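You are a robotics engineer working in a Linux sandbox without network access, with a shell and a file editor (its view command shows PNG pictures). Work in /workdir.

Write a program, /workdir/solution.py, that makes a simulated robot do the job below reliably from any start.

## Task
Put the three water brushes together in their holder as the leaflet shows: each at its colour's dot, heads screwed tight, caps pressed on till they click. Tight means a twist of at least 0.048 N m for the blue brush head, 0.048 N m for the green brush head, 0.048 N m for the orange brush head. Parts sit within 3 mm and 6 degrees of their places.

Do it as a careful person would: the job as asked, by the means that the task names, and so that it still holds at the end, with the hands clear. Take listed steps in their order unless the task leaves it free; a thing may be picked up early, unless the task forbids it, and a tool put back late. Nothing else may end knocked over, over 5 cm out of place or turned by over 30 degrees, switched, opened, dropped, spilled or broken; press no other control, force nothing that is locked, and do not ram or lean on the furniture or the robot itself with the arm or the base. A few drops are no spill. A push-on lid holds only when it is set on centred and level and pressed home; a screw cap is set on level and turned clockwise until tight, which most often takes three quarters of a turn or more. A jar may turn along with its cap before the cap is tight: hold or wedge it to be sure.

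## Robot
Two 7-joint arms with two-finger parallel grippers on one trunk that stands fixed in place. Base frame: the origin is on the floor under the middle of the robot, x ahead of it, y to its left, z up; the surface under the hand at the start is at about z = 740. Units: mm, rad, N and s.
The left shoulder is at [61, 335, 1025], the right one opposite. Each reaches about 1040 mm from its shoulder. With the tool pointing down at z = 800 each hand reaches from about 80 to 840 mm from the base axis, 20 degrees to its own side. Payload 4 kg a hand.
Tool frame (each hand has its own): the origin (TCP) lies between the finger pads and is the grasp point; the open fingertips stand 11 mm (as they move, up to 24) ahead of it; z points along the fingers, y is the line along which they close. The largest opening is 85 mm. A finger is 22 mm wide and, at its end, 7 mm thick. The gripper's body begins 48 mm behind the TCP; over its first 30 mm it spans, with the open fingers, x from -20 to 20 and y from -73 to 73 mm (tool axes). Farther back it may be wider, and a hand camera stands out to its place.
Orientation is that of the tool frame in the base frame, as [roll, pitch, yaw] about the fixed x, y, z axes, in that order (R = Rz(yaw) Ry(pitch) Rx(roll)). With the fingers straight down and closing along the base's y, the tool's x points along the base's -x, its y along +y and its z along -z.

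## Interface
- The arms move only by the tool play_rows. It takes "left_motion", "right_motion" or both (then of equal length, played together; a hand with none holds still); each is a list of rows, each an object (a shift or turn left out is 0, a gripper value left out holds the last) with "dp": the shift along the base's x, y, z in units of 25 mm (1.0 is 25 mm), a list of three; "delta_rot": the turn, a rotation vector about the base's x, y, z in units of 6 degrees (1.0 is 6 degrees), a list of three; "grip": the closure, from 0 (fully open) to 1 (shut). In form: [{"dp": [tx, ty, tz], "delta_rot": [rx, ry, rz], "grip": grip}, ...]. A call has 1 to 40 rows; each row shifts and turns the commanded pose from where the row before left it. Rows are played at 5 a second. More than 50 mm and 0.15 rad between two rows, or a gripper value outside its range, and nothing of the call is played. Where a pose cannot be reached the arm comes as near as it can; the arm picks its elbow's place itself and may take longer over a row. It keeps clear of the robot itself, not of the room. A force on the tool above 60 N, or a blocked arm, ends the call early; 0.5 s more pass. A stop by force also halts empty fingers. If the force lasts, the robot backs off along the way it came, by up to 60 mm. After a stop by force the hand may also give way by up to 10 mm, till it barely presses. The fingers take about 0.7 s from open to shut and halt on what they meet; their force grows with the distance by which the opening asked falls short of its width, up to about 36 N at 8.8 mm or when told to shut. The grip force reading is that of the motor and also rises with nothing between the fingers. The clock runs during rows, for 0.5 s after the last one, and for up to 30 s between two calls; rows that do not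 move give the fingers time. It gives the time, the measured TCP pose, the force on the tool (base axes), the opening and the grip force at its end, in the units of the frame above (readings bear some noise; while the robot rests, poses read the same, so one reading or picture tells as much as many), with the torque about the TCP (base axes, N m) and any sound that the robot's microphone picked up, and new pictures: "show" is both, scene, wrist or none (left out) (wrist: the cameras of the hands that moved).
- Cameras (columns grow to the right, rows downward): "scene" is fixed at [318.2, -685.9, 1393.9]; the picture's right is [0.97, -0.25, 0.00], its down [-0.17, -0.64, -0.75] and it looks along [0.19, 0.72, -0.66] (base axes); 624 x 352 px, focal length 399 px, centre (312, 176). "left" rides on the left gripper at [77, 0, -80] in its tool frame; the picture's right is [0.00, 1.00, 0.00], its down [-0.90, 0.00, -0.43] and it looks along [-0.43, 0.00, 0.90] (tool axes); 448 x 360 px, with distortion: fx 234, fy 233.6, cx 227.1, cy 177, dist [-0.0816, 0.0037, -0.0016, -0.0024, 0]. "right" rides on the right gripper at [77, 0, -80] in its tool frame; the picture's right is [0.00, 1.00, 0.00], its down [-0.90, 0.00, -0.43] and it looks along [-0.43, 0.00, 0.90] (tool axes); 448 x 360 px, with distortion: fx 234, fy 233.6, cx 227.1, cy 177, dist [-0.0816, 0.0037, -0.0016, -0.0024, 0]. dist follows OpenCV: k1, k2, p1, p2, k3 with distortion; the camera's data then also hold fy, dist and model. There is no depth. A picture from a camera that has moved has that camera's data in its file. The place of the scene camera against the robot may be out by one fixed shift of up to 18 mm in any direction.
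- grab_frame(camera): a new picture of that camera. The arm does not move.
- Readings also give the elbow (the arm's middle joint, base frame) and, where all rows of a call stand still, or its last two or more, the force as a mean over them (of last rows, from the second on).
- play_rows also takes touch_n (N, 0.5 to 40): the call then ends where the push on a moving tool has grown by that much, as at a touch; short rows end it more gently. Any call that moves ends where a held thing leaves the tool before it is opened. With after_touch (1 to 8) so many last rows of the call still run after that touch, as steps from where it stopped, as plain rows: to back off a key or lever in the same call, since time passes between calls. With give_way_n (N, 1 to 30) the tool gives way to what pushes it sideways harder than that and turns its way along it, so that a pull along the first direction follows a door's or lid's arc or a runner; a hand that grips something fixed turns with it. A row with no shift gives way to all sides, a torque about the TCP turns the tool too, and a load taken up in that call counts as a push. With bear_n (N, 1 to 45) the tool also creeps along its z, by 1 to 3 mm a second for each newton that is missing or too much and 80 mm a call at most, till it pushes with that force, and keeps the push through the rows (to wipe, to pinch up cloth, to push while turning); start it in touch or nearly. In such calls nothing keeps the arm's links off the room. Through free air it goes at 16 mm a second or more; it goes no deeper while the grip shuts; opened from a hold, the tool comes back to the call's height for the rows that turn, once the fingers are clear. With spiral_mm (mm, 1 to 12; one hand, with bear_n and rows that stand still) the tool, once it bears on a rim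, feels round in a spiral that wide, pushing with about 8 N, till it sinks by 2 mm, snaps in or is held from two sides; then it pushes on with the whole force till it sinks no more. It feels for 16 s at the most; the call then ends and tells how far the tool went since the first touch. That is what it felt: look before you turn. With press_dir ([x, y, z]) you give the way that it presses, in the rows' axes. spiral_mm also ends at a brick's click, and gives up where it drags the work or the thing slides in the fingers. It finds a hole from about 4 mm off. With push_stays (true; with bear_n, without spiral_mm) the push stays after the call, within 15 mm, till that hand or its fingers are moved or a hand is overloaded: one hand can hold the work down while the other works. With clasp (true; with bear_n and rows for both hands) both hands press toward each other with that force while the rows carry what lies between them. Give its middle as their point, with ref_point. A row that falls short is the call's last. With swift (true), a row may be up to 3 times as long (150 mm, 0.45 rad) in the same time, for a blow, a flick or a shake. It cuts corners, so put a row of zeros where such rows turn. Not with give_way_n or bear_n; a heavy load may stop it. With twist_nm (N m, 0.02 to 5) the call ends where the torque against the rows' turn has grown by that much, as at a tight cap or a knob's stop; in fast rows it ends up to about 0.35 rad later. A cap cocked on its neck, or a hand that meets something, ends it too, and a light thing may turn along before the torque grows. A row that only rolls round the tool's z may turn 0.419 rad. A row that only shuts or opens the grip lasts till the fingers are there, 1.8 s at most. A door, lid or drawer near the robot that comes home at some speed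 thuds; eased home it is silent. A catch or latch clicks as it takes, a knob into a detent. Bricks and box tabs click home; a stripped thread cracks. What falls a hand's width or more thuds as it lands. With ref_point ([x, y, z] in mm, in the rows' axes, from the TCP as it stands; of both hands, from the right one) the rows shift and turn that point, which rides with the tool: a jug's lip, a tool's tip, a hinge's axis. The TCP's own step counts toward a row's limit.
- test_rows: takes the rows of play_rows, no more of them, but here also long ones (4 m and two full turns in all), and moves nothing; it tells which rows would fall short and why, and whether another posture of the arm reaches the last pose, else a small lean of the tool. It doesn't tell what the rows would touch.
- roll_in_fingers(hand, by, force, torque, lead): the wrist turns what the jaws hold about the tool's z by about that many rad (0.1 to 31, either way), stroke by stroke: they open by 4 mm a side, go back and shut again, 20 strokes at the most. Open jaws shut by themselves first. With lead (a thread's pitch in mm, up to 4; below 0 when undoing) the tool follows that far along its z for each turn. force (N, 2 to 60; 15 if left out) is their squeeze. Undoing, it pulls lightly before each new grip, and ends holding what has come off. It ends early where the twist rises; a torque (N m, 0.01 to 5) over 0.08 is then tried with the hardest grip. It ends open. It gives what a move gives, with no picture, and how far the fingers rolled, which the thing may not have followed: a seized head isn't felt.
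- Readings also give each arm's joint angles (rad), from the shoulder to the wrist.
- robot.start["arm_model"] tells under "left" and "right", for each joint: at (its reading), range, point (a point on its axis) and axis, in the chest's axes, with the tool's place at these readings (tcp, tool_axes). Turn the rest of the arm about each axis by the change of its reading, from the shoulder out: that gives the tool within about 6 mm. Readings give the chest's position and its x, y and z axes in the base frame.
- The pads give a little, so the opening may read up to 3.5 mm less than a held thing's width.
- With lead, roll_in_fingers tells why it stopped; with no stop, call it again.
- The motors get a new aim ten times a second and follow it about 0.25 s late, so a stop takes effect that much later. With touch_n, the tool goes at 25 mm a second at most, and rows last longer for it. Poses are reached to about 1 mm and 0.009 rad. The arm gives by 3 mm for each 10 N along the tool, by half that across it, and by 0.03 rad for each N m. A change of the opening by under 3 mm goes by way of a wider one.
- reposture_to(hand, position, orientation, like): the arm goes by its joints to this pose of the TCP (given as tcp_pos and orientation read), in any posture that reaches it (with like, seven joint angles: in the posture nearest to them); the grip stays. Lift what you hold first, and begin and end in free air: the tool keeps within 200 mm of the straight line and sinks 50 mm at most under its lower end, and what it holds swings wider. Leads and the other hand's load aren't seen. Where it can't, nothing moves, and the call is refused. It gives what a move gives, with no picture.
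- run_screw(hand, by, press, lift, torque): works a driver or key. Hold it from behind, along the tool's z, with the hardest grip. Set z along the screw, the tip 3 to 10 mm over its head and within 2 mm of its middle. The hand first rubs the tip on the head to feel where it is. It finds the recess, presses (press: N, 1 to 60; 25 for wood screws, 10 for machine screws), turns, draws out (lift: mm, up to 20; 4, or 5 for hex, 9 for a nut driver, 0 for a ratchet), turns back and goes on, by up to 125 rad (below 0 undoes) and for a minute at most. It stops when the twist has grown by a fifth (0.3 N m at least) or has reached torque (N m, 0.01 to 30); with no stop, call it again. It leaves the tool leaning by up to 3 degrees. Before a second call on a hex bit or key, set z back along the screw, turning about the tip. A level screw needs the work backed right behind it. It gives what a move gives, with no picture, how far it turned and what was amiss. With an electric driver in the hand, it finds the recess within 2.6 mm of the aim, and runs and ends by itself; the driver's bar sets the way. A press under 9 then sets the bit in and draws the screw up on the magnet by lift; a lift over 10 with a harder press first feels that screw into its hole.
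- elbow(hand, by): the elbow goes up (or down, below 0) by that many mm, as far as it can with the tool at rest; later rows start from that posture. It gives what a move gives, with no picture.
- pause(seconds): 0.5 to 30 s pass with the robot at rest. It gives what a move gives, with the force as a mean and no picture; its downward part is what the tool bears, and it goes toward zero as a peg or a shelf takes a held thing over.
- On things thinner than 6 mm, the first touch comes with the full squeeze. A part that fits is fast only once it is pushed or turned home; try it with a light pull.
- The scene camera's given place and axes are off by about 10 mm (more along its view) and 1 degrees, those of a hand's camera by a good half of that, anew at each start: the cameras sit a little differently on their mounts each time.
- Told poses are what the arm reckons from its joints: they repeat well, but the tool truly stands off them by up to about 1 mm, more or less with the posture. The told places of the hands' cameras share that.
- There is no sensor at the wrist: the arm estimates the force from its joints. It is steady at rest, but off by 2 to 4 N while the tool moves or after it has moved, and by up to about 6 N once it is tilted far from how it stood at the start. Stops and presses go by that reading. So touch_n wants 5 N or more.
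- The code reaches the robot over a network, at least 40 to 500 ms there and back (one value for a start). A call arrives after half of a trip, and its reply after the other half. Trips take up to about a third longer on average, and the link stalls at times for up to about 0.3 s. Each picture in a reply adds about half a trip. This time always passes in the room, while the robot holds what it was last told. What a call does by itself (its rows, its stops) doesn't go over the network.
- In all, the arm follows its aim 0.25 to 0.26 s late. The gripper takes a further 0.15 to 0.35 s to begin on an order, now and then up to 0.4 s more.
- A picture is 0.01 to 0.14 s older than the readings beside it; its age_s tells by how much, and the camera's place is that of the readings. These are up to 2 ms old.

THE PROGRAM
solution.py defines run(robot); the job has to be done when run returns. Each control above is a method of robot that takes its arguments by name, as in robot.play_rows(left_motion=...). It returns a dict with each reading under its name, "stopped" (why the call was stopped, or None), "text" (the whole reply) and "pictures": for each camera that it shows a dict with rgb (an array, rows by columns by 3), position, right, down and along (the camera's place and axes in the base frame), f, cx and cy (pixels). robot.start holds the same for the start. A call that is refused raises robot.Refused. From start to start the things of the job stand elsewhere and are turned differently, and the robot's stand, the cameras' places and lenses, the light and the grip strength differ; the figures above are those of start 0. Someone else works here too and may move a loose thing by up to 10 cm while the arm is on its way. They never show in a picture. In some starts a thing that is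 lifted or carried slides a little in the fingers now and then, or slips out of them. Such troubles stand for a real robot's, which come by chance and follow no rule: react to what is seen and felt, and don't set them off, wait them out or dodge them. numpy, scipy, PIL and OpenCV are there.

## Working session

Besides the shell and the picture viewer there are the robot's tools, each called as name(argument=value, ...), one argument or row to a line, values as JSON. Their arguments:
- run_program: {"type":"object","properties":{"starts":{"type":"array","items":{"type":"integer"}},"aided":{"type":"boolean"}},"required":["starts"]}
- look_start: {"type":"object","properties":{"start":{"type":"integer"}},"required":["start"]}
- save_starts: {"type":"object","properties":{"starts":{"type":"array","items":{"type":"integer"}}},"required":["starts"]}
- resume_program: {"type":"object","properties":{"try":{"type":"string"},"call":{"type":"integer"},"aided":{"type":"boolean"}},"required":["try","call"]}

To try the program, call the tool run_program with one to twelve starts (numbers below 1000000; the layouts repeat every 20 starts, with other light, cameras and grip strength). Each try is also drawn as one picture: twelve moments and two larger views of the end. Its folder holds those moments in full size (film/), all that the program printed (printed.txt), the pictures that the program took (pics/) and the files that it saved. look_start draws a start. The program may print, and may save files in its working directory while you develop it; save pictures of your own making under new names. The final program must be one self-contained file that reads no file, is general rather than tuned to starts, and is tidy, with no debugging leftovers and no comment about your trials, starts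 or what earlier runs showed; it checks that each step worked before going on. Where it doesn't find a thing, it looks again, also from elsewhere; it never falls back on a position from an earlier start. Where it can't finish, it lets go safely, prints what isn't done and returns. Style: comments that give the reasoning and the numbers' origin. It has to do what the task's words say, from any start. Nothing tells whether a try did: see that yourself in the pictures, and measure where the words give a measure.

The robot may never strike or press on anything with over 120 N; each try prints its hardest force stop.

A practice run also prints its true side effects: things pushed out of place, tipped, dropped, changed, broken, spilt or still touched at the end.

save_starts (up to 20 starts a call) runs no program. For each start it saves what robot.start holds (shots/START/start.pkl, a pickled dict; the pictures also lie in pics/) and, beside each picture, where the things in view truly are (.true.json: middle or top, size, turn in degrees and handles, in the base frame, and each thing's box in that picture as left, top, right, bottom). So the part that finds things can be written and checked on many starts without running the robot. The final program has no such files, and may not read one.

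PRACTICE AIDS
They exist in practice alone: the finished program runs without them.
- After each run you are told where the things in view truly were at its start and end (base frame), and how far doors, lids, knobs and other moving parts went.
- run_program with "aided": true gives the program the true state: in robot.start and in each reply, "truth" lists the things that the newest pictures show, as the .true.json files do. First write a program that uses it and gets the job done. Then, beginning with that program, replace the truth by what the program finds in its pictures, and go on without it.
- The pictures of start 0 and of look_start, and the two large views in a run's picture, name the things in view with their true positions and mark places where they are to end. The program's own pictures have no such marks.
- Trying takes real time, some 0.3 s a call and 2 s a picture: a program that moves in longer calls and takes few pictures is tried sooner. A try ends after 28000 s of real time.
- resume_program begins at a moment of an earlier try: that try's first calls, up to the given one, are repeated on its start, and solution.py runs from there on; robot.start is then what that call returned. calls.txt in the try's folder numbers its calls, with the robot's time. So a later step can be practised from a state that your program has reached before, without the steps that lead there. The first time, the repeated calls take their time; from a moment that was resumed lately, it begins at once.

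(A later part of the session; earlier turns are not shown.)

```bash
cd /workdir; cat src/10_head.py src/50_job.py
```

```text
"""Put three water brushes together in their holder, in the leaflet's order: barrels, heads, caps.

Each hand first finds how its camera truly sits, by looking at the holder from several sides.
Parts are then found by fitting their outlines to the pictures, looked at again just before each
grip and each placing, and set home by touch. Whenever a check fails, the part is put down or
looked for anew and the step is planned afresh from what the cameras show.

Units are mm, degrees (unless named otherwise), N and s, in the robot's base frame.
"""
import collections
import contextlib
import copy
import itertools

import cv2
import numpy as np
from scipy.optimize import least_squares
from scipy.spatial.distance import cdist
from scipy.spatial.transform import Rotation

HANDS = ("left", "right")
KINDS = ("barrel", "head", "cap")
COLOURS = ("orange", "green", "blue")
UP = np.array([0.0, 0.0, 1.0])

# The set's measures, as pictures of it give them. The holder's frame has its origin in the
# middle of its top, y along the row of holes and the dots on the -x side.
TABLE_Z = 740.0          # from the robot's description; only a first guess
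BOARD_THICK = 18.0
HOLDER_HIGH = 34.0
HOLDER_HALF = (28.0, 90.0)
SLOTS = (-60.0, 0.0, 60.0)
HOLE_HALF = (7.1, 8.6)
HOLE_DEEP = 26.0
DOT_X, DOT_R = -18.0, 5.5
BOARD_X, BOARD_Y = (-190.0, 140.0), (-380.0, 380.0)
PEGS = [(x, y) for x in (-70.0, 30.0) for y in (-170.0, -240.0, -310.0)]
BRACKETS = [(x * i, y * j) for x, y in ((33.0, 80.0), (33.0, 95.0), (18.0, 95.0))
            for i in (-1, 1) for j in (-1, 1)]
PEG_HIGH = 16.0          # the brackets that hold the holder's corners are as high
WALL_Y = 605.0           # a wall ends the table on the left

# Each part as convex pieces, each piece as rings of (height over the foot, radius). The last
# piece of a barrel (its neck) and of a head (its bristles) is white, not coloured.
SHAPE = {
    "barrel": [[(0, 6.5), (2, 8), (88, 8), (90, 7)], [(90, 4.4), (99, 4.4)]],
    "head": [[(0, 7.5), (18, 7.5)], [(18, 5.2), (24, 5.2), (36, 2.6)], [(36, 2.6), (42, 2.6), (52, 0.3)]],
    "cap": [[(0, 7), (41, 7), (42, 6)]],
}
COLOURED = {"barrel": 1, "head": 2, "cap": 1}            # how many of the pieces are coloured
MIDDLE = {"barrel": 45.0, "head": 14.0, "cap": 21.0}     # of the coloured pieces, over the foot
LENGTH = {"barrel": 99.0, "head": 52.0, "cap": 42.0}
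WIDTH = {"barrel": 16.0, "head": 15.0, "cap": 14.0}
LYING_AXIS = {"barrel": 6.5, "head": 7.5, "cap": 7.0}    # height of the axis when it lies
# A finished part's foot over the holder's top: each sits on the shoulder of the one below.
SEAT = {"barrel": -HOLE_DEEP, "head": -HOLE_DEEP + 90.0, "cap": -HOLE_DEEP + 90.0 + 18.0}
# How far over its seat a part rests until it is fastened: a head's thread begins 3 mm below the
# neck's rim, a cap stops 1.5 mm short of its snap.
LOOSE = {"barrel": 0.0, "head": 6.0, "cap": 1.5}


class Trouble(Exception):
    """A step did not come out as planned, so the job has to look again."""


def unit(v):
    return v / np.maximum(np.linalg.norm(v, axis=-1, keepdims=True), 1e-9)


def turn(rotvec):
    return Rotation.from_rotvec(rotvec).as_matrix()


def about_y(deg):
    c, s = np.cos(np.radians(deg)), np.sin(np.radians(deg))
    return np.array([[c, 0.0, s], [0.0, 1.0, 0.0], [-s, 0.0, c]])


def about_z(deg):
    c, s = np.cos(np.radians(deg)), np.sin(np.radians(deg))
    return np.array([[c, -s, 0.0], [s, c, 0.0], [0.0, 0.0, 1.0]])


def heading(v):
    return float(np.degrees(np.arctan2(v[1], v[0])))


def wrap(deg):
    return (deg + 180.0) % 360.0 - 180.0


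def angle_between(a, b):
    return float(np.degrees(np.arccos(np.clip(unit(a) @ unit(b), -1.0, 1.0))))


class Pose:
    """A frame: origin p and axes R (as columns). For a part, p is its foot and z its axis."""

    def __init__(self, p, R=None):
        self.p = np.array(p, float)
        self.R = np.eye(3) if R is None else np.array(R, float)

    @property
    def axis(self):
        return self.R[:, 2]

    @property
    def lean(self):
        return angle_between(self.axis, UP)

    def at(self, local):
        return np.asarray(local, float) @ self.R.T + self.p

    def along(self, heights):
        """Points on the z axis."""
        return self.p + np.multiply.outer(np.asarray(heights, float), self.axis)

    def local(self, points):
        return (np.asarray(points, float) - self.p) @ self.R

    def __mul__(self, other):
        return Pose(self.at(other.p), self.R @ other.R)

    def inverse(self):
        return Pose(-self.R.T @ self.p, self.R.T)

    def shifted(self, by):
        return Pose(self.p + by, self.R)

    def raised(self, by):
        return self.shifted(by * UP)

    def nudged(self, step, pivot=(0.0, 0.0, 0.0)):
        """Shifted by step[:3] and turned by step[3:] (rad) about a pivot, all in its own axes."""
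        rot = turn(step[3:])
        return self * Pose(step[:3] + pivot - rot @ pivot, rot)


# ---------------------------------------------------------------------------- the gripper

DOWN = np.diag([-1.0, 1.0, -1.0])
FULL_OPENING = 85.0
FINGERTIP = 24.0         # ahead of the TCP, with the fingers nearly shut
PAD_HALF = 11.0
CAMERA = (77.0, 0.0, -80.0)


def tool_pose(p, yaw, tilt=0.0):
    """The fingers always close level. A tilt above 0 lifts the camera's side of the hand."""
    return Pose(p, about_z(yaw) @ about_y(tilt) @ DOWN)


def yaw_and_tilt(tool):
    yaw = heading(tool.R[:, 1]) - 90.0
    x, _, z = about_z(-yaw) @ tool.axis
    return yaw, float(np.degrees(np.arctan2(-x, -z)))


def gripper_boxes(opening):
    """The hand as boxes (low and high corner) in the tool's frame; the first eight are fingers.

    The tips draw back on an arc as they open, to 11 mm at the full opening.
    """
    half, tip = opening / 2, FINGERTIP - (opening - 12.0) ** 2 / 410.0
    finger = ((PAD_HALF, 8, tip - 16, tip), (14, 17, -14, tip - 16), (20, 28, -32, -14),
              (20, min(41, 73 - half), -48, -32))
    boxes = [np.sort([(-x, side * half, back), (x, side * (half + thick), front)], axis=0)
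             for x, thick, back, front in finger for side in (-1, 1)]
    return np.array(boxes + [((-20, -73, -78), (20, 73, -48)),          # knuckles and palm
                             ((-45, -30, -350), (45, 30, -78)),         # round body and wrist,
                             ((-30, -45, -350), (30, 45, -78)),         # as two boxes
                             ((40, -17, -130), (103, 17, -70)),         # camera on its stalk
                             ((30, -47, -178), (80, 47, -140)),         # housing above it
                             ((-60, -18, -130), (-40, 18, -80))], float)  # plug opposite


def box_corners(boxes):
    pick = np.array(list(itertools.product((0, 1), repeat=3)))
    return boxes[:, pick, np.arange(3)]


# ---------------------------------------------------------------------------- the job

# Wrist roll, tilt and distance of the views that show how a camera sits: rolling tells its
# sideways place on the hand, tilting its place along the fingers. The last three are spares.
CALIBRATION = ((140, -30, 160), (140, 10, 200), (60, 0, 160), (-30, 0, 190), (-120, -20, 170),
               (-70, 0, 200), (20, 10, 200), (100, -15, 180))
# Spots (in the holder's frame) to look at when searching; a view spans about 400 x 250 mm.
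SEARCH_SPOTS = [(x, y) for x in (-110.0, 50.0) for y in (-540.0, -350.0, -190.0, 0.0, 190.0, 350.0, 500.0)]
PARKING = {"left": 440.0, "right": -540.0}     # from the holder: past the board, but short of the wall
FIRST_LOOK = {"barrel": (-30.0, 250.0), "head": (-30.0, -270.0), "cap": (-30.0, -270.0)}
# By how much the height at which a part is first felt may differ from that at which it rests loose.
# A miss is felt higher by 26 mm for a barrel, by 3 mm for a head and by 10 mm or more for a cap.
LEEWAY = {"barrel": 7.0, "head": 1.7, "cap": 4.5}
SLIDE = {"barrel": 4.5, "head": 2.5, "cap": 2.5}     # the fingers sag by 3 mm when they lie level
# Aims along and across the camera's view; one picture tells the place along it less well.
AIMS = ((0.0, 0.0), (1.6, 0.0), (-1.6, 0.0), (0.0, 1.5), (0.0, -1.5), (3.2, 0.0), (-3.2, 0.0))
TIGHT_NM = 0.1            # twice the 0.048 N m that is asked for
THREAD_PITCH = 2.0
HOLE_PLAY = 13.0          # degrees that a barrel turns in its hole before it wedges
TRIES = 10                # for each step of the job


class Job:
    def __init__(self, robot):
        self.robot, self.scene = robot, Scene()
        self.arms = [Arm(robot, name, self.scene) for name in HANDS]
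        self.busy = None         # the arm at work; the other one is parked
        self.views = []          # pictures taken since anything was last seen to move
        self.given_up = set()    # parts that a whole search did not turn up, or that will not fasten

    # ------------------------------------------------------------------------ getting ready

    def find_holder(self):
        """A first pose of the holder, from the start's pictures or else from high over the table."""
        def pictures():
            yield from (self.robot.start["pictures"][name] for name in (*HANDS, "scene"))
            for arm, (x, y) in itertools.product(self.arms, ((400.0, 180.0), (560.0, 180.0), (480.0, 380.0))):
                arm.follow([arm.near(np.array([x, arm.side * y, 1080.0, arm.side * 20.0, 0.0]))])
                yield from (self.robot.grab_frame(camera=name)["pictures"][name] for name in (arm.name, "scene"))

        for picture in pictures():
            found = spot_holder(View(picture, Lens(), None, None), TABLE_Z + BOARD_THICK + HOLDER_HIGH)
            if found:
                self.scene.slot = found[1]
                return self.scene.move_holder(found[0])
        raise Trouble("the holder was not found")

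    def park(self, arm):
        """High and to its own side, where the other arm has the whole board free."""
        if arm is self.busy and arm.is_wound():
            arm.unwind()
        y = np.clip(self.scene.holder.p[1] + PARKING[arm.name], -500.0, 500.0)
        point = np.array([380.0, y, self.scene.holder.p[2] + 260.0])
        rolls = np.clip(arm.roll, -110.0, 110.0), 0.0
        if not any(arm.travel(np.r_[point, arm.yaw_for(point, roll), 0.0]) for roll in rolls):
            arm.unwind()
            raise Trouble(f"the {arm.name} arm found no way out")

    def use(self, arm):
        """Each arm reckons its place up to 1 mm off, so each goes by its own view of the holder."""
        if arm is not self.busy:
            self.park(next(other for other in self.arms if other is not arm))
            self.busy = arm
            if arm.holder is not None:
                self.scene.move_holder(arm.holder)
        if arm.is_wound():
            arm.unwind()

    def peer(self, arm, point, yaw, tilt, far):
        """A view of the point from that far, a little above the picture's middle; or None."""
        stance = placing([15.0, 0.0, far + CAMERA[2]], point, yaw, tilt)
        if arm.posture(stance)[0] < 1:
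            gap, height = self.scene.hand_gaps([tool_at(stance)], FULL_OPENING)
            if gap > HAND_GAP and height > 30 and arm.travel(stance, FULL_OPENING):
                return arm.look()
        return None

    def learn_camera(self, arm):
        self.use(arm)
        holder, sense = self.scene.holder, np.sign(arm.roll) or 1.0
        views, evidence = [], []
        for roll, tilt, far in CALIBRATION:
            view = self.peer(arm, holder.p, arm.yaw_for(holder.p, sense * roll), tilt, far)
            found = view and spot_holder(view, holder.p[2])
            if found and not views:
                learn_cast(view, found[0])
                found = spot_holder(view, holder.p[2])
            if found:
                views.append(view)
                evidence.append(found[2])
            if len(views) >= 5:
                fitted, worst = calibrate(views, evidence, holder)
                if worst < 1.5:
                    self.scene.move_holder(fitted)
                    arm.holder = self.scene.holder
                    return
        raise Trouble(f"the {arm.name} camera's views of the holder do not agree")

    # ------------------------------------------------------------------------ finding parts

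    def missing(self):
        return [part for part in self.scene.parts if part.pose is None and part not in self.given_up]

    def recognise(self, parts):
        for part in parts:
            if part.pose is None and self.views:
                part.pose = self.scene.search(part, self.views[-4:])

    def look(self, arm):
        """A view; loose parts near by that it shows to be gone are forgotten, and sought in it."""
        view = arm.look()
        gone = [part for part in self.scene.parts
                if part.pose is not None and not part.done and not (arm.load and arm.load.part is part)
                and np.linalg.norm(part.pose.p - view.camera.p) < 300
                and Sight(self.scene, view, part).has(part.pose) is False]
        for part in gone:
            part.lose()
        if gone:
            self.views = [view]
            self.recognise(gone)
        return view

    def find(self, parts):
        """Look over the table, outward from where the parts should be, until all are found.

        Two views from different sides come first, since one may mistake standing for lying.
        """
        holder, first = self.scene.holder, parts[0]
        near = np.array(FIRST_LOOK[first.kind] if first.last_seen is None else holder.local(first.last_seen)[:2])
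        near = np.clip(near, (-200.0, -560.0), (100.0, 500.0))
        spots = sorted(SEARCH_SPOTS, key=lambda s: np.linalg.norm(s - near) + 150.0 * (s[1] * near[1] < 0))
        for count, (x, y) in enumerate([near] + spots + spots):
            point = holder.at([x, y, -HOLDER_HIGH])
            arm = self.busy if abs(y) < 120 else self.arms[0 if y > 0 else 1]
            if arm.holder is None:
                continue
            self.use(arm)
            # The wrist swings to and fro between the views, so that each comes from a new side.
            rolls = (np.sign(arm.roll) or 1.0) * np.array([60, 130, 0] if abs(arm.roll) > 95 else [130, 60, 0])
            for roll in rolls * (1 if count <= len(spots) else -1):
                view = self.peer(arm, point, arm.yaw_for(point, roll), -12.0, 250.0)
                if view:
                    self.views.append(view)
                    break
            if count > 0:
                self.recognise(parts)
            if all(part.pose is not None for part in parts):
                return
        self.given_up.update(part for part in parts if part.pose is None)

    def check_mouth(self, cap):
        """Look along a lying cap from both ends to see which one is open."""
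        middle, yaw = cap.pose.along(MIDDLE["cap"]), heading(cap.pose.axis)
        self.use(min(self.arms, key=lambda arm: np.linalg.norm(arm.shoulder - middle) + 150 * (arm is not self.busy)))
        views = []
        for end in (0.0, 180.0):
            for aside, tilt in itertools.product((0.0, 25.0, -25.0), (-25.0, -12.0)):
                view = self.peer(self.busy, middle, yaw + end + aside, tilt, 170.0)
                if view:
                    views.append(view)
                    self.confirm(cap, view)
                    break
        if mouth_sign([Sight(self.scene, view, cap) for view in views], cap.pose) < 0:
            cap.pose = end_for_end("cap", cap.pose)

    def confirm(self, part, view):
        """Refine a loose part's pose in a close view, or find that it is not there."""
        if part.pose is not None:
            sights = [Sight(self.scene, view, part)]
            pose = self.scene.refit(sights, part.pose)
            if match(sights, pose) > max(SURE - 0.1, self.scene.rival_match(sights, pose) - 0.05):
                part.pose = pose
                if (part.kind == "barrel" and not is_standing(pose) and neck_sign(sights, pose) < -0.5
                        or part.kind == "cap" and is_standing(pose) and mouth_sign(sights, pose) < 0):
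                    part.pose = end_for_end(part.kind, pose)
                    raise Trouble(f"the {part.name} is the other way round")
                return
        part.lose()
        self.views = [view]
        raise Trouble(f"the {part.name} is not where it was")

    # ------------------------------------------------------------------------ handling parts

    def take(self, plan, part):
        arm, kind = plan.arm, part.kind
        if not arm.travel(lifted(plan.grip, HOVER), plan.opening, beyond=HOVER):
            raise Trouble(f"no way to the {part.name} was found")

        planned_at = part.pose

        def grip_after_a_look():
            self.confirm(part, self.look(arm))
            grip = arm.near(moved_along(plan.grip, planned_at, part.pose))
            if (np.linalg.norm(part.pose.p - planned_at.p) > 8
                    or self.scene.hand_gaps([tool_at(grip)], plan.opening, part)[0] < 0):
                raise Trouble(f"the way to the {part.name} has changed")
            return grip

        grip = grip_after_a_look()
        arm.centre(lifted(grip, HOVER))
        arm.feel(lifted(grip, 4.0), pace=5.0)
        grip = grip_after_a_look()
        arm.feel(grip)
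        if arm.stance[2] > grip[2] + 2.5:
            raise Trouble(f"the fingers met something beside the {part.name}")
        arm.centre(np.r_[grip[:2], arm.stance[2], grip[3:]])
        arm.set_opening(0.0)
        # The pads give, so that a part may read up to 3.5 mm narrower than it is.
        if not -3.5 < arm.opening - WIDTH[kind] < 1.5:
            arm.set_opening(plan.opening)
            raise Trouble(f"the fingers did not close on the {part.name}")
        arm.load = load = Load(part, arm.tool)
        part.pose, self.views = arm.tool * load.held, []
        load.width = arm.opening

    def check_load(self, arm):
        """A view that shows the load still sitting as it was taken."""
        view, part = self.look(arm), arm.load.part
        offset = Sight(self.scene, view, part, held=True).foot_offset(part.pose)
        if abs(offset or 0.0) > SLIDE[part.kind] or abs(arm.opening - arm.load.width) > 1:
            raise Trouble(f"the {part.name} has slid in the fingers")
        return view

    def let_go(self, arm):
        arm.load, self.views = None, []
        arm.set_opening(OPENINGS[0])

    def put_down(self, arm, purposes):
        """Set the load on a free spot by touch, from high enough for one that has slid."""
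        part = arm.load.part
        for purpose in purposes:
            for _, goal in goals(arm, arm.load, purpose, self.arms, arm.stance[3]):
                if arm.travel(lifted(goal, HOVER), beyond=HOVER + 5.0):
                    arm.feel(lifted(goal, -5.0))
                    part.pose = self.scene.rested(part.kind, tool_at(goal) * arm.load.held)
                    self.let_go(arm)
                    arm.rise(HOVER)
                    return
        raise Trouble(f"no place was found to put the {part.name} down")

    def seat_in_view(self, part, view):
        """The part's seat, with its place taken afresh from the holder or the part below."""
        scene = self.scene
        if part.kind == "barrel":
            holder, _, shares = fit_holder(view, scene.holder, scene.slot, scene.filled(),
                                           (3, 3, 0.5, 0.001, 0.001, 0.03))
            if (shares > 0.5).sum() < 2:
                raise Trouble("the holder is not where it was")
            return holder * Pose([0.0, scene.slot[part.colour], SEAT["barrel"]])
        below = scene.below(part)
        sights, seat = [Sight(scene, view, below)], scene.seat(below.kind, below.colour)
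        pose = max((fit_part(sights, seat, STANDING_SPREAD, (reach, 3, 2)) for reach in (3, 5, 7)),
                   key=lambda pose: match(sights, pose))
        if match(sights, pose) < 0.4 or np.linalg.norm(pose.p - seat.p) > 5:
            if sights[0].has(seat) is False:
                below.lose()
                raise Trouble(f"the {below.name} is not where it was put")
            pose = seat
        return pose.raised(SEAT[part.kind] - SEAT[below.kind])

    def has_caught(self, arm, seat):
        """Whether a head that seemed to miss is on the thread after all, having slid in the fingers.

        It is lifted by less than the hole is deep. If it has caught, the barrel comes along and
        shows its colour where its white neck stood; both are then set back.
        """
        touch = arm.stance
        arm.rise(HOLE_DEEP - 6.0)
        view, neck = arm.look(), seat.at(8.0 * UP + 2.0 * RING)
        caught = view.sample(view.maps[arm.load.part.colour], view.project(neck)).mean() > 0.6
        if caught:
            arm.feel(lifted(touch, -3.0))
        return caught

    def set_on(self, arm):
        """Carry the load over its seat and lower it till it is felt to be in; gives whether it clicked."""
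        load, part, kind = arm.load, arm.load.part, arm.load.part.kind
        over, near = ENTRY[kind] + LOAD_GAP + 2.0, ENTRY[kind] + 5.0
        goal = next((goal for _, goal in goals(arm, load, "mount", self.arms, arm.stance[3])
                     if arm.travel(lifted(goal, over), beyond=over)), None)
        if goal is None:
            raise Trouble(f"no way to the seat of the {part.name} was found")
        for aim in AIMS:
            seat = self.seat_in_view(part, self.check_load(arm))
            goal = placing(load.held.p, seat.p + about_z(goal[3]) @ [*aim, 0.0], *goal[3:])
            arm.feel(lifted(goal, near), pace=5.0)
            arm.centre(np.r_[goal[:2], arm.stance[2], goal[3:]])
            clicked = arm.feel(lifted(goal, LOOSE[kind] - LEEWAY[kind] - 2.0))
            if (abs(part.pose.p[2] - seat.p[2] - LOOSE[kind]) < LEEWAY[kind]
                    or kind == "cap" and clicked or kind == "head" and self.has_caught(arm, seat)):
                part.pose = seat.raised(LOOSE[kind])
                return clicked
            arm.rise(goal[2] + over - arm.stance[2])
        raise Trouble(f"the {part.name} does not go onto its seat")

    def screw(self, arm):
        """Screw the head down and tight; gives whether it is.

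        The barrel turns along until it wedges in its hole, so both are turned back afterwards.
        """
        part, arm.load = arm.load.part, None
        gap = part.pose.p[2] - self.scene.seat("head", part.colour).p[2]
        for _ in range(4):
            reply = arm.read(self.robot.roll_in_fingers(hand=arm.name, by=22.0, force=15.0, torque=TIGHT_NM,
                                                        lead=THREAD_PITCH))
            gap -= reply["fingers rolled"] / (2 * np.pi) * THREAD_PITCH
            arm.set_opening(WIDTH["head"] - 5.0)
            if "rose to the torque" in reply["text"] and gap < LEEWAY["head"]:
                arm.follow([arm.stance + [0.0, 0.0, 0.0, HOLE_PLAY, 0.0]])
                return True
        return False

    def press(self, arm):
        """Press the cap until it is heard to click, which takes about 10 N; gives whether it did."""
        return any(has_click(arm.play([{}] * 8, bear_n=force)) for force in (18.0, 25.0, 32.0))

    def mount(self, arm):
        """Put the load on its seat and fasten it. Once on, it is not pulled off: the brush would follow."""
        part = arm.load.part
        clicked = not self.scene.on_seat(part) and self.set_on(arm)
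        fast = {"barrel": lambda: True, "head": lambda: self.screw(arm),
                "cap": lambda: clicked or self.press(arm)}[part.kind]()
        self.let_go(arm)
        part.pose, part.done = self.scene.seat(part.kind, part.colour), fast
        if not fast:
            self.given_up.add(part)
        arm.rise(ENTRY[part.kind] + 15.0)
        if Sight(self.scene, arm.look(), part).has(part.pose) is False:
            part.lose()
            raise Trouble(f"the {part.name} did not stay on its seat")

    # ------------------------------------------------------------------------ the whole job

    def recover(self):
        """After trouble, put down what is held and free the fingers."""
        arm = self.busy
        if arm and arm.load and not self.scene.on_seat(arm.load.part):
            self.put_down(arm, ("stand", "lay"))
        elif arm and arm.opening < OPENINGS[1] - 2:
            self.let_go(arm)

    def advance(self, part):
        """One step that brings the part nearer to its seat."""
        if self.missing():
            self.find(self.missing())
        if part.pose is None:
            raise Trouble(f"the {part.name} was not found")
        if part.kind == "barrel" and self.scene.on_seat(part):
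            part.done = True
            return
        if part.kind == "cap" and not is_standing(part.pose):
            self.check_mouth(part)
        for plan in plans(part, self.arms, self.busy):
            self.use(plan.arm)
            if plan_works(plan, part):
                self.take(plan, part)
                if plan.purpose == "mount":
                    self.mount(plan.arm)
                else:
                    self.put_down(plan.arm, [plan.purpose])
                return
        # The part may have been misread, or the arm may be wound up; both are begun afresh.
        part.lose()
        self.views = []
        self.busy.unwind()
        raise Trouble(f"no grip on the {part.name} was found")

    def persist(self, step, thing, finished):
        """Repeat a step until it is finished; what led to trouble is avoided the next time."""
        for arm in self.arms:
            arm.setbacks = []
        for _ in range(TRIES):
            if finished():
                return
            try:
                self.recover()
                step(thing)
            except (Trouble, self.robot.Refused) as trouble:
                print(f"Trying again: {trouble}.")
                if self.busy and self.busy.aim is not None:
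                    self.busy.setbacks.append(self.busy.aim)

    def is_due(self, part):
        return not part.done and part not in self.given_up and (part.kind == "barrel" or self.scene.below(part).done)

    def inspect(self):
        """Look at the brushes from the side; a part that does not show on its seat is to be done again."""
        scene = self.scene
        middle, yaw = scene.holder.p + 70.0 * UP, heading(scene.holder.R[:, 0])
        for aside, tilt in itertools.product((0.0, 25.0, -25.0, 180.0), (-25.0, -10.0)):
            view = self.peer(self.busy, middle, yaw + 180.0 + aside, tilt, 220.0)
            if view:
                for part in scene.parts:
                    if part.done and Sight(scene, view, part).has(part.pose) is False:
                        part.lose()
                return

    def assemble(self):
        self.find_holder()
        for arm, kinds in zip(self.arms, (KINDS[:1], KINDS[1:])):
            self.persist(self.learn_camera, arm, lambda: arm.holder)
            if not arm.holder:
                raise Trouble(f"the {arm.name} camera's place is not known")
            parts = [part for part in self.scene.parts if part.kind in kinds]
            self.persist(self.find, parts, lambda: not set(parts) & set(self.missing()))
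        for _ in range(2):          # a second round makes up for what the first one left
            for part in self.scene.parts:
                self.persist(self.advance, part, lambda: not self.is_due(part))
            self.recover()
            self.inspect()
            if all(part.done for part in self.scene.parts):
                return
            self.given_up.clear()

    def withdraw(self):
        """Leave nothing in the fingers, and the hand well over the work."""
        arm = self.busy
        if arm:
            try:
                self.recover()
            finally:
                if arm.load:
                    arm.feel(np.r_[arm.stance[:2], TABLE_Z, arm.stance[3:]])
                    self.let_go(arm)
                arm.rise(max(0.0, self.scene.holder.p[2] + 190.0 - arm.stance[2]))


def run(robot):
    job = Job(robot)
    for step in (job.assemble, job.withdraw):
        try:
            step()
        except (Trouble, robot.Refused) as trouble:
            print(f"Stopped: {trouble}.")
    undone = [part.name for part in job.scene.parts if not part.done]
    print(f"Not done: {', '.join(undone)}." if undone else "All three brushes are put together.")
```

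```bash
cd /workdir; cat src/25_scene.py src/30_arm.py
```

```text
# ---------------------------------------------------------------------------- the scene

SURE = 0.7      # outline match that tells a part; a head taken for a cap gets about half
NEAR = 420.0    # from farther off, a part is under 8 px wide
# How far a fit may shift (mm) and turn (rad) a part, in the part's own axes.
STANDING_SPREAD = (6.0, 6.0, 0.05, 0.001, 0.001, 1e-4)
LYING_SPREAD = (0.05, 6.0, 6.0, 0.2, 0.001, 1e-4)
FREE_SPREAD = (10.0, 10.0, 10.0, 0.4, 0.4, 1e-4)


def lying(middle, yaw, kind):
    """A lying part whose coloured middle is at `middle`; its x points down."""
    axes = about_z(yaw) @ about_y(90)
    return Pose(middle - MIDDLE[kind] * axes[:, 2], axes)


def is_standing(pose):
    return abs(pose.lean - 90) > 60


def upright(kind, pose):
    """A standing part's pose as if it stood on its foot; a cap looks the same either way."""
    return end_for_end(kind, pose) if pose.lean > 90 else pose


def beads(kind, pose):
    """A part as a row of balls, each as (x, y, z, radius)."""
    heights = np.linspace(4.0, LENGTH[kind] - 4.0, int(LENGTH[kind] / 8))
    rings = np.vstack(SHAPE[kind])
    return np.c_[pose.along(heights), np.interp(heights, rings[:, 0], rings[:, 1]) + 0.5]


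def rim_points(xs, ys, z):
    x, y = (np.arange(low, high + 1, 6.0) for low, high in (xs, ys))
    return ([(a, b, z, 0.0) for a in x for b in ys] + [(a, b, z, 0.0) for a in xs for b in y])


# Edges and small things that a box of the hand could meet between its corners. The edges count
# from 4 mm down, because fingertips may pass close over them.
FIXED_BEADS = np.array(
    rim_points(BOARD_X, BOARD_Y, -HOLDER_HIGH - 4.0)
    + rim_points(*((-half, half) for half in HOLDER_HALF), -4.0)
    + [(x, y, z - HOLDER_HIGH, 5.0) for x, y in PEGS + BRACKETS for z in (4.0, PEG_HIGH - 4.0)])


class Scene:
    """Where the holder and the parts are believed to be, and what the hands must keep clear of."""

    def __init__(self):
        self.holder = self.slot = None
        self.parts = [Part(kind, colour) for kind in KINDS for colour in COLOURS]

    def part(self, kind, colour):
        return self.parts[KINDS.index(kind) * len(COLOURS) + COLOURS.index(colour)]

    def seat(self, kind, colour):
        return self.holder * Pose([0.0, self.slot[colour], SEAT[kind]])

    def below(self, part):
        """The part that a head or a cap goes on."""
        return self.part(KINDS[KINDS.index(part.kind) - 1], part.colour)

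    def on_seat(self, part):
        """Whether the part is on its seat already, fastened or not."""
        x, y, z = self.seat(part.kind, part.colour).local(part.pose.p)
        return part.pose.lean < 5 and np.hypot(x, y) < 5 and abs(z) < 10

    def filled(self):
        return [colour for colour in COLOURS if self.part("barrel", colour).done]

    def move_holder(self, pose):
        """Take a new reckoning of the holder's pose, level; the parts' places go with it."""
        pose = Pose(pose.p, about_z(heading(pose.R[:, 0])))
        for part in self.parts:
            if part.done:
                part.pose = pose * self.holder.inverse() * part.pose
            elif part.pose is not None:
                part.pose = part.pose.shifted(pose.p - self.holder.p)
        self.holder = pose

    def level(self, points):
        """The height of the table, the board or the holder under each point."""
        x, y, _ = np.moveaxis(self.holder.local(points), -1, 0)
        board = (x > BOARD_X[0]) & (x < BOARD_X[1]) & (y > BOARD_Y[0]) & (y < BOARD_Y[1])
        holder = (np.abs(x) < HOLDER_HALF[0]) & (np.abs(y) < HOLDER_HALF[1])
        return self.holder.p[2] - HOLDER_HIGH * ~holder - BOARD_THICK * ~board

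    def over_backdrop(self, points):
        """Each point's height over what stands behind the board, or over the wall.

        The baskets begin 10 mm behind the board, with rims a little above the holder's top; the
        leaflet, 420 mm wide, leans back from 60 mm behind it, up to 215 mm above the holder's top.
        """
        x, y, z = np.moveaxis(self.holder.local(points), -1, 0)
        back = x - BOARD_X[1]
        baskets = np.where(back > 10.0, np.minimum(13.0 + 0.6 * (back - 10.0), 70.0), -1000.0)
        leaflet = np.where(np.abs(y) < 230.0, np.minimum(-52.0 + 2.2 * (back - 50.0), 225.0), -1000.0)
        return z - np.where(y > WALL_Y, 1000.0, np.maximum(baskets, leaflet))

    def behind_wood(self, eye, points):
        """Which points the holder or the board hides from the eye."""
        start, ray = self.holder.local(eye), (points - eye) @ self.holder.R + 1e-9
        hidden = np.zeros(len(points), bool)
        for low, high in (((-HOLDER_HALF[0], -HOLDER_HALF[1], -60), (*HOLDER_HALF, 0.0)),
                          ((BOARD_X[0], BOARD_Y[0], -60), (BOARD_X[1], BOARD_Y[1], -HOLDER_HIGH))):
            near, far = np.sort([(low - start) / ray, (high - start) / ray], axis=0)
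            enters = near.max(axis=1)
            # Up to 3 mm of wood in the way is put down to error, so that feet still show.
            hidden |= (enters < far.min(axis=1)) & ((1 - enters) * np.linalg.norm(ray, axis=1) > 3.0)
        return hidden

    def obstacles(self, skip):
        fixed = np.c_[self.holder.at(FIXED_BEADS[:, :3]), FIXED_BEADS[:, 3]]
        return np.vstack([fixed] + [beads(part.kind, part.pose) for part in self.parts
                                    if part is not skip and part.pose is not None])

    def hand_gaps(self, tools, opening, skip=None):
        """The hand's least gap to things, and its least height over the level, at these poses."""
        boxes, balls = gripper_boxes(opening), self.obstacles(skip)
        corners = box_corners(boxes).reshape(-1, 3)
        gap = height = 100.0
        for tool in tools:
            points = tool.at(corners)
            height = min(height, (points[:, 2] - self.level(points)).min())
            gap = min(gap, self.over_backdrop(points).min())
            near = balls[np.all((balls[:, :3] > points.min(0) - 40) & (balls[:, :3] < points.max(0) + 40), 1)]
            if len(near):
                local = tool.local(near[:, :3])[:, None]
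                outside = np.maximum(boxes[:, 0] - local, local - boxes[:, 1]).clip(0)
                gap = min(gap, (np.linalg.norm(outside, axis=2).min(axis=1) - near[:, 3]).min())
        return gap, height

    def part_gaps(self, part, poses):
        """The same for a part at these poses."""
        own = np.vstack([beads(part.kind, pose) for pose in poses])
        balls = self.obstacles(part)
        gaps = cdist(own[:, :3], balls[:, :3]) - own[:, 3:] - balls[:, 3]
        return (min(gaps.min(), self.over_backdrop(own[:, :3]).min()),
                (own[:, 2] - own[:, 3] - self.level(own[:, :3])).min())

    def in_view(self, part, eye):
        """Whether both ends of the part's coloured body would show to a camera at `eye`."""
        ends = part.pose.along(np.array([0.2, 1.8]) * MIDDLE[part.kind])
        rays, balls = np.linspace(ends, eye, 25).reshape(-1, 3), self.obstacles(part)
        balls = balls[cdist(balls[:, :3], beads(part.kind, part.pose)[:, :3]).min(axis=1) > 7]   # not its peg
        return not self.behind_wood(eye, ends).any() and (cdist(rays, balls[:, :3]) - balls[:, 3]).min() > 3

    def free_spots(self, part, room, cost=lambda spot: 0.0):
        """Points on the board with that much room all round; the near and cheap ones come first."""
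        spots = self.holder.at([(x, y, -HOLDER_HIGH) for x in range(-150, 71, 20) for y in range(-340, 341, 20)])
        spots = spots[cdist(spots[:, :2], self.obstacles(part)[:, :2]).min(axis=1) > room]
        chosen = []
        for spot in sorted(spots, key=lambda spot: np.linalg.norm(spot[:2] - part.pose.p[:2]) / 500 + cost(spot)):
            if all(np.linalg.norm(spot - other) > 70 for other in chosen):
                chosen.append(spot)
        return chosen

    def rested(self, kind, pose):
        """The pose set down exactly, if it nearly stands or lies on a level; else as it is."""
        middle = pose.along(MIDDLE[kind])
        if pose.lean < 4 and abs(pose.p[2] - self.level(pose.p)) < 3:
            return Pose([*pose.p[:2], self.level(pose.p)], about_z(heading(pose.R[:, 0])))
        height = self.level(middle) + LYING_AXIS[kind]
        if abs(pose.lean - 90) < 4 and abs(middle[2] - height) < 3:
            return lying(np.r_[middle[:2], height], heading(pose.axis), kind)
        return pose

    def refit(self, sights, pose):
        """The pose fitted with its height and lean kept, which one picture is enough for."""
        pose = self.rested(sights[0].kind, pose)
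        return fit_part(sights, pose, STANDING_SPREAD if is_standing(pose) else LYING_SPREAD)

    def guesses(self, colour, sights):
        """Poses, standing or lying on each level, that would make a blob of the part's colour."""
        kind, top = sights[0].kind, self.holder.p[2]
        for sight in sights:
            view = sight.view
            for blob in view.blobs(colour, 30):
                blob = blob[sight.hidden[np.int32(blob[:, 1]), np.int32(blob[:, 0])] == 0]
                if len(blob) < 30:
                    continue
                for level in (top - HOLDER_HIGH - BOARD_THICK, top - HOLDER_HIGH, top):
                    foot = view.on_level(blob[::2], level + MIDDLE[kind]).mean(axis=0) - MIDDLE[kind] * UP
                    spots = view.on_level(blob[::2], level + LYING_AXIS[kind])
                    middle = spots.mean(axis=0)
                    yaw = heading(np.linalg.eigh(np.cov(spots[:, :2].T))[1][:, 1])
                    if self.may_rest(foot, level):
                        yield Pose(foot, self.holder.R)
                    if self.may_rest(middle, level):
                        yield lying(middle, yaw, kind)
                        if kind == "head":
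                            yield lying(middle, yaw + 180, kind)
        for place in COLOURS if kind == "barrel" else [colour]:
            yield from (self.seat(kind, place).raised(height) for height in {0.0, LOOSE[kind]})

    def may_rest(self, point, level):
        """Whether that level is at hand there, on the part of the table that is not built over."""
        x, y, _ = self.holder.local(point)
        around = point + 4.0 * np.array([(1, 1, 0), (1, -1, 0), (-1, 1, 0), (-1, -1, 0)])
        return -230 < x < 205 and abs(y) < 650 and np.any(np.abs(self.level(around) - level) < 1)

    def best_fits(self, sights, guesses):
        """The most promising of the guesses, fitted, each with its match; the best comes first."""
        tried = []
        for guess in sorted(guesses, key=lambda pose: -match(sights, pose, slack=1.0)):
            if len(tried) < 8 and not any(
                    np.linalg.norm(guess.p - t.p) < 8 and angle_between(guess.axis, t.axis) < 15 for t in tried):
                tried.append(guess)
        fits = [self.refit(sights, guess) for guess in tried]
        return sorted(((pose, match(sights, pose)) for pose in fits), key=lambda fit: -fit[1])

    def rival_match(self, sights, pose):
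        """How well a head would match in a cap's place, or a cap in a head's.

        In one view, what seems to lie may as well stand, a little nearer along the same ray.
        """
        kind = sights[0].kind
        if kind == "barrel":
            return 0.0
        other, middle = "cap" if kind == "head" else "head", pose.along(MIDDLE[kind])
        if is_standing(pose):
            guesses = [upright(kind, pose)]
        else:
            guesses = [lying(middle, heading(sign * pose.axis), other) for sign in (1, -1)]
            for sight in sights:
                on_ray = sight.view.on_level(sight.view.project(middle), self.level(middle) + MIDDLE[other])
                guesses.append(Pose(on_ray - MIDDLE[other] * UP, self.holder.R))
        return self.best_fits([sight.taken_for(other) for sight in sights], guesses)[0][1]

    def search(self, part, views):
        """Look for a part anywhere in the pictures; gives its pose or None."""
        sights = [Sight(self, view, part) for view in views]

        def showing(pose):
            return sum(sight.share(pose) > 0.6 and np.linalg.norm(pose.p - sight.view.camera.p) < NEAR
                       for sight in sights)

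        def holds(pose, least):
            score = match(sights, pose)
            return score >= least and score > self.rival_match(sights, pose)

        fits = [pose for pose, _ in self.best_fits(sights, self.guesses(part.colour, sights)) if showing(pose)]
        # A part that leans on something has all its freedoms, so it takes two views and a closer match.
        leaning = (fit_part(sights, pose, FREE_SPREAD, (12, 7, 3, 2))
                   for pose in fits[:4] if not is_standing(pose) and showing(pose) > 1)
        pose = next((pose for pose in fits if holds(pose, SURE)), None) or next(
            (pose for pose in leaning if self.part_gaps(part, [pose])[1] > -4 and holds(pose, SURE + 0.1)), None)
        if pose is not None and part.kind == "barrel" and not is_standing(pose) and neck_sign(sights, pose) < 0:
            return end_for_end(part.kind, pose)
        return pose


# ---------------------------------------------------------------------------- the arms
# A stance is the tool's (x, y, z, yaw, tilt), as tool_pose takes them.

ROW_SHIFT, ROW_TURN = 40.0, 7.5    # a row may have 50 mm and 8.6 degrees
HEADROOM = 60.0                    # moves across pass over a standing head (52 mm), seen or not
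HAND_GAP, LOAD_GAP = 15.0, 28.0    # on the way; a load gets more, since it may slide out a little
FEEL_PACE = 3.0                    # mm a row when feeling: a stop acts a row late, 3 mm are 10 N
ELBOW_RADIUS, ELBOW_ROOM = 55.0, 30.0
ELBOW_PACE = 60.0                  # swinging round, the elbow may move half as far again as the tool
NATURAL_JOINTS = [0.0, 0.35, 0.0, 1.5, 0.0, 1.3, 0.0]     # rad: elbow up, fingers down, nothing twisted
TOUCH = 6.0                        # N; the force reading is off by up to 4 N while the tool moves


def tool_at(stance):
    return tool_pose(stance[:3], *stance[3:])


def lifted(stance, by):
    return stance + [0.0, 0.0, by, 0.0, 0.0]


def placing(local, point, yaw, tilt):
    """The stance that brings a point given in the tool's frame to `point`."""
    return np.r_[point - tool_pose(np.zeros(3), yaw, tilt).at(local), yaw, tilt]


def steps(corners, shift, swing):
    """Stances from the first corner (left out) to the last, at most so many mm and degrees apart."""
    found = []
    for a, b in zip(corners, corners[1:]):
        count = max(np.linalg.norm(b[:3] - a[:3]) / shift, np.linalg.norm(b[3:] - a[3:]) / swing, 1)
        found += list(np.linspace(a, b, 1 + int(np.ceil(count)))[1:])
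    return found


def rows_along(tool, stances, swing):
    """Rows for play_rows, in its units of 25 mm and 6 degrees; a wider turn than `swing` is split."""
    rows = []
    for stance in stances:
        aim = tool_at(stance)
        rotvec = np.degrees(Rotation.from_matrix(aim.R @ tool.R.T).as_rotvec())
        count = 1 + int(np.linalg.norm(rotvec) / swing)
        rows += [{"dp": ((aim.p - tool.p) / 25 / count).tolist(),
                  "delta_rot": (rotvec / 6 / count).tolist()}] * count
        tool = aim
    return rows


def has_click(reply):
    return any(sound in str(reply.get("heard")) for sound in ("snap", "click"))


class Load:
    """A part in the fingers, with its pose in the tool's frame."""

    def __init__(self, part, tool):
        held = tool.inverse() * part.pose
        # Closing, the fingers draw the part into their middle plane.
        tilt = np.degrees(np.arctan2(held.axis[0], held.axis[2]))
        self.part, self.held = part, Pose(held.p * [1, 0, 1], about_y(tilt))
        self.upright_tilt = wrap(180.0 - tilt)     # the tool's tilt that stands it on its foot
        self.width = None                          # as read when it was taken


class Arm:
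    def __init__(self, robot, name, scene):
        self.robot, self.name, self.scene = robot, name, scene
        self.side = 1 if name == "left" else -1
        self.lens, self.load = Lens(), None
        self.holder = None                   # the holder's pose as this arm reckons it
        self.aim, self.setbacks = None, []   # the last goal, and those that led to trouble
        start = robot.start
        model = start["arm_model"][name]
        chain = np.vstack([np.array(model["point"])[[1, 3, 5]], model["tcp"]])
        self.shoulder = Pose(start["chest position"], np.transpose(start["chest axes"])).at(chain[0])
        self.upper, self.fore, self.hand = np.linalg.norm(np.diff(chain, axis=0), axis=1)
        self.stance = np.zeros(5)
        self.read(start)

    def read(self, reply):
        name = self.name
        self.tool = Pose(reply[f"{name}_tcp_pos"],
                         Rotation.from_euler("xyz", reply[f"{name}_orientation"]).as_matrix())
        self.stance = self.near(np.r_[self.tool.p, yaw_and_tilt(self.tool)])
        self.opening, self.elbow = reply[f"{name}_grip_width"], reply[f"{name}_elbow"]
        self.joints = np.degrees(reply[f"{name}_joint angles"])
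        self.roll = self.joints[6]
        if self.load:
            part = self.load.part
            part.pose = self.tool * self.load.held
            if "held thing left" in reply["text"] or self.opening < 3:
                self.load = None
                part.lose()
                raise Trouble(f"the {part.name} slipped out of the fingers")
        return reply

    def look(self):
        picture = self.robot.grab_frame(camera=self.name)["pictures"][self.name]
        return View(picture, self.lens, self.tool, self.opening)

    def play(self, rows, **options):
        for first in range(0, len(rows), 40):
            reply = self.read(self.robot.play_rows(**{f"{self.name}_motion": rows[first:first + 40]}, **options))
            if reply["stopped"]:
                break
        return reply

    def set_opening(self, opening):
        self.play([{"grip": 1 - opening / FULL_OPENING}])

    def near(self, stance):
        """The same stance, with its yaw within half a turn of the present one."""
        return np.r_[stance[:3], self.stance[3] + wrap(stance[3] - self.stance[3]), stance[4]]

    def wall_gap(self, elbows):
        holder = self.scene.holder
        return WALL_Y - ELBOW_RADIUS - holder.local(elbows)[..., 1] if holder else ELBOW_PACE

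    def play_off_the_wall(self, rows):
        """The arm swings its elbow as it likes, so a call has no more rows than the wall allows.

        An elbow that draws near the wall is raised, which brings it back over the shoulder.
        """
        if self.wall_gap(self.elbow) < ELBOW_ROOM:
            self.read(self.robot.elbow(hand=self.name, by=80.0))
        while rows:
            gap = self.wall_gap(self.elbow)
            count = max(1, int(gap / ELBOW_PACE))
            if self.play(rows[:count])["stopped"]:
                raise Trouble(f"the {self.name} arm was stopped on its way")
            rows = rows[count:]
            if self.wall_gap(self.elbow) < min(gap - 2, ELBOW_ROOM + ELBOW_PACE):
                self.read(self.robot.elbow(hand=self.name, by=80.0))
                if self.wall_gap(self.elbow) < min(gap - 2, ELBOW_ROOM):
                    raise Trouble(f"the {self.name} elbow comes too near the wall")

    def follow(self, corners, pace=ROW_SHIFT):
        """Go through the corners, with a row of rest at each so that none is cut.

        Rows count from the commanded pose, which a touch or a press leaves up to 15 mm off the
        true one, so a first miss of that size is made up for.
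        """
        for way in (corners, corners[-1:]):
            stops = [self.stance] + [corner for corner in way for _ in range(2)]
            self.play_off_the_wall(rows_along(self.tool, steps(stops, pace, ROW_TURN), 8.4))
            self.stance[3] += 360.0 * round((way[-1][3] - self.stance[3]) / 360.0)
            miss = np.abs(way[-1] - self.stance)
            if miss.max() < 3:
                return
            if miss.max() > 20:
                break
        raise Trouble(f"the {self.name} arm did not get where it was sent")

    def rise(self, by):
        self.follow([lifted(self.stance, by)], pace=20.0)

    def centre(self, stance):
        """Settle on a stance near by. The arm sticks and slips, so each step goes 70 % of the way."""
        for _ in range(5):
            miss = self.near(stance) - self.stance
            if np.linalg.norm(miss[:2]) < 0.35 and abs(miss[2]) < 0.7:
                break
            share = 1.0 if np.linalg.norm(miss[:3]) > 2 else 0.7
            self.follow([self.stance + share * miss], pace=10.0)

    def feel(self, stance, force=TOUCH, pace=FEEL_PACE):
        """Go toward a stance until something is felt; gives whether a click was heard on the way.

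        The reading's own error can end a call too, so a touch counts once it is felt twice.
        """
        clicked, touched_at = False, None
        for _ in range(6):
            corners = [self.stance, self.near(stance)]
            reply = self.play(rows_along(self.tool, steps(corners, pace, ROW_TURN), 8.4) + [{}], touch_n=force)
            clicked = clicked or has_click(reply)
            if not reply["stopped"] or touched_at is not None and np.linalg.norm(self.tool.p - touched_at) < 1:
                break
            touched_at = self.tool.p
        return clicked

    def posture(self, stance):
        """How near a stance takes the arm to its limits (1 is at one), and the wrist's roll there.

        The elbow rests about 15 degrees outward of straight up, and can swing from there. The
        limits are those of arm_model: elbow straight or folded, wrist bent by 117 degrees or
        rolled by 175. A straight wrist is awkward too, since two of its joints then line up, and
        so is an elbow near the wall.
        """
        tool = tool_at(stance)
        span = tool.along(-self.hand) - self.shoulder
        far, line = np.linalg.norm(span), unit(span)
        along = min(self.upper, (far ** 2 + self.upper ** 2 - self.fore ** 2) / (2 * far))
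        up, swing = unit(UP - line * line[2]), np.array([15.0, 0.0, 30.0, -15.0, 45.0, 60.0])
        aside = (np.outer(np.cos(np.radians(swing)), up)
                 + np.outer(np.sin(np.radians(swing)), self.side * np.cross(up, line)))
        elbows = self.shoulder + along * line + np.sqrt(self.upper ** 2 - along ** 2) * aside
        back = unit(tool.local(elbows) + [0.0, 0.0, self.hand])
        bend = np.degrees(np.arccos(-back[:, 2]))
        roll = np.degrees(np.arctan2(self.side * back[:, 1], -back[:, 0]))
        strain = np.max([(bend - 85) / 30, (25 - bend) / 40, (np.abs(roll) - 110) / 65, np.abs(swing - 15) / 75,
                         (200 - self.wall_gap(elbows)) / 150], axis=0)
        return max(strain.min(), self.stretch(tool.along(-self.hand))), roll[0]

    def stretch(self, wrist):
        """How near the elbow is to being straight or folded, with the wrist at that point."""
        far = np.linalg.norm(wrist - self.shoulder)
        return max((far - (self.upper + self.fore - 135)) / 130, (350 - far) / 100)

    def yaw_for(self, point, roll):
        """The yaw that gives the wrist that roll, with the fingers down over a point."""
        return self.side * (self.posture(np.r_[point, 0.0, 0.0])[1] - roll)

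    def clear_way(self, start, goal, opening, load):
        """The corners of the lowest clear way, straight up, across and straight down; or None."""
        def room(stances):
            tools = [tool_at(stance) for stance in stances]
            gap, height = self.scene.hand_gaps(tools, opening, load and load.part)
            if load:
                load_gap, load_height = self.scene.part_gaps(load.part, [tool * load.held for tool in tools])
                gap, height = min(gap, load_gap - LOAD_GAP + HAND_GAP), min(height, load_height)
            return gap, height

        ends = [lifted(end, max(0.0, HEADROOM - room([end])[1])) for end in (start, goal)]
        for floor in self.scene.holder.p[2] + np.arange(50.0, 360.0, 25.0):
            a, b = (lifted(end, max(0.0, floor - end[2])) for end in ends)
            gap, height = room([a] + steps([a, b], 15.0, 8.0))
            if gap > HAND_GAP and height > HEADROOM - 3:
                return [a, b, goal]
        return None

    def ways(self, start, roll, goal, opening, load):
        """Clear ways to the goal, each with the roll that it ends with; the least wound first."""
        ends = []
        for turns in (-360.0, 0.0, 360.0):
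            end = np.r_[goal[:3], start[3] + wrap(goal[3] - start[3]) + turns, goal[4]]
            rolls = [self.posture(stance)[1] for stance in [start] + steps([start, end], 150.0, 40.0)]
            end_roll = roll + wrap(np.diff(rolls)).sum()
            ends.append((max(abs(end_roll), 165.0) + 0.05 * abs(end[3] - start[3]), end_roll, end))
        for _, end_roll, end in sorted(ends, key=lambda entry: entry[0])[:2]:
            corners = self.clear_way(start, end, opening, load)
            if corners:
                yield corners, end_roll

    def reaches(self, corners):
        rows = rows_along(self.tool, steps([self.stance] + corners, 300.0, 45.0), 60.0)
        try:
            return "every row is in reach" in self.robot.test_rows(**{f"{self.name}_motion": rows})["text"]
        except self.robot.Refused:       # too long a way for one test
            return False

    def travel(self, goal, opening=None, beyond=0.0):
        """Go to a stance by a clear way, from which the tool can still go `beyond` mm down.

        The fingers take the new opening at the top of the way. Gives whether there was a way.
        """
        self.aim, widest = goal, max(self.opening, opening or 0.0)
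        for corners, _ in self.ways(self.stance, self.roll, goal, widest, self.load):
            if self.reaches(corners + [lifted(corners[-1], -beyond)]):
                corners = [b for a, b in zip([self.stance] + corners, corners) if np.abs(a - b).max() > 0.5]
                if opening and abs(opening - self.opening) > 3:
                    if corners and np.allclose(corners[0][:2], self.stance[:2]):
                        self.follow([corners.pop(0)])
                    self.set_opening(opening)
                if corners:
                    self.follow(corners)
                return True
        return False

    def is_wound(self):
        """Bent the other way at shoulder or wrist, or twisted, the arm meets its limits and swings wide."""
        return (self.joints[1] < -15 or self.joints[5] < 10 or np.abs(self.joints[[0, 2, 4]]).max() > 125
                or self.wall_gap(self.elbow) < ELBOW_ROOM)

    def unwind(self):
        """Take the natural posture, high over the table, from which every turn is open again."""
        self.rise(max(0.0, self.shoulder[2] + 50.0 - self.stance[2]))
        for point in (self.shoulder + [400.0, -self.side * 80.0, 50.0], self.tool.p):
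            angles = Rotation.from_matrix(tool_pose(point, self.yaw_for(point, 0.0)).R).as_euler("xyz")
            with contextlib.suppress(self.robot.Refused):
                self.read(self.robot.reposture_to(hand=self.name, position=point.tolist(),
                                                  orientation=angles.tolist(), like=NATURAL_JOINTS))
                return
```

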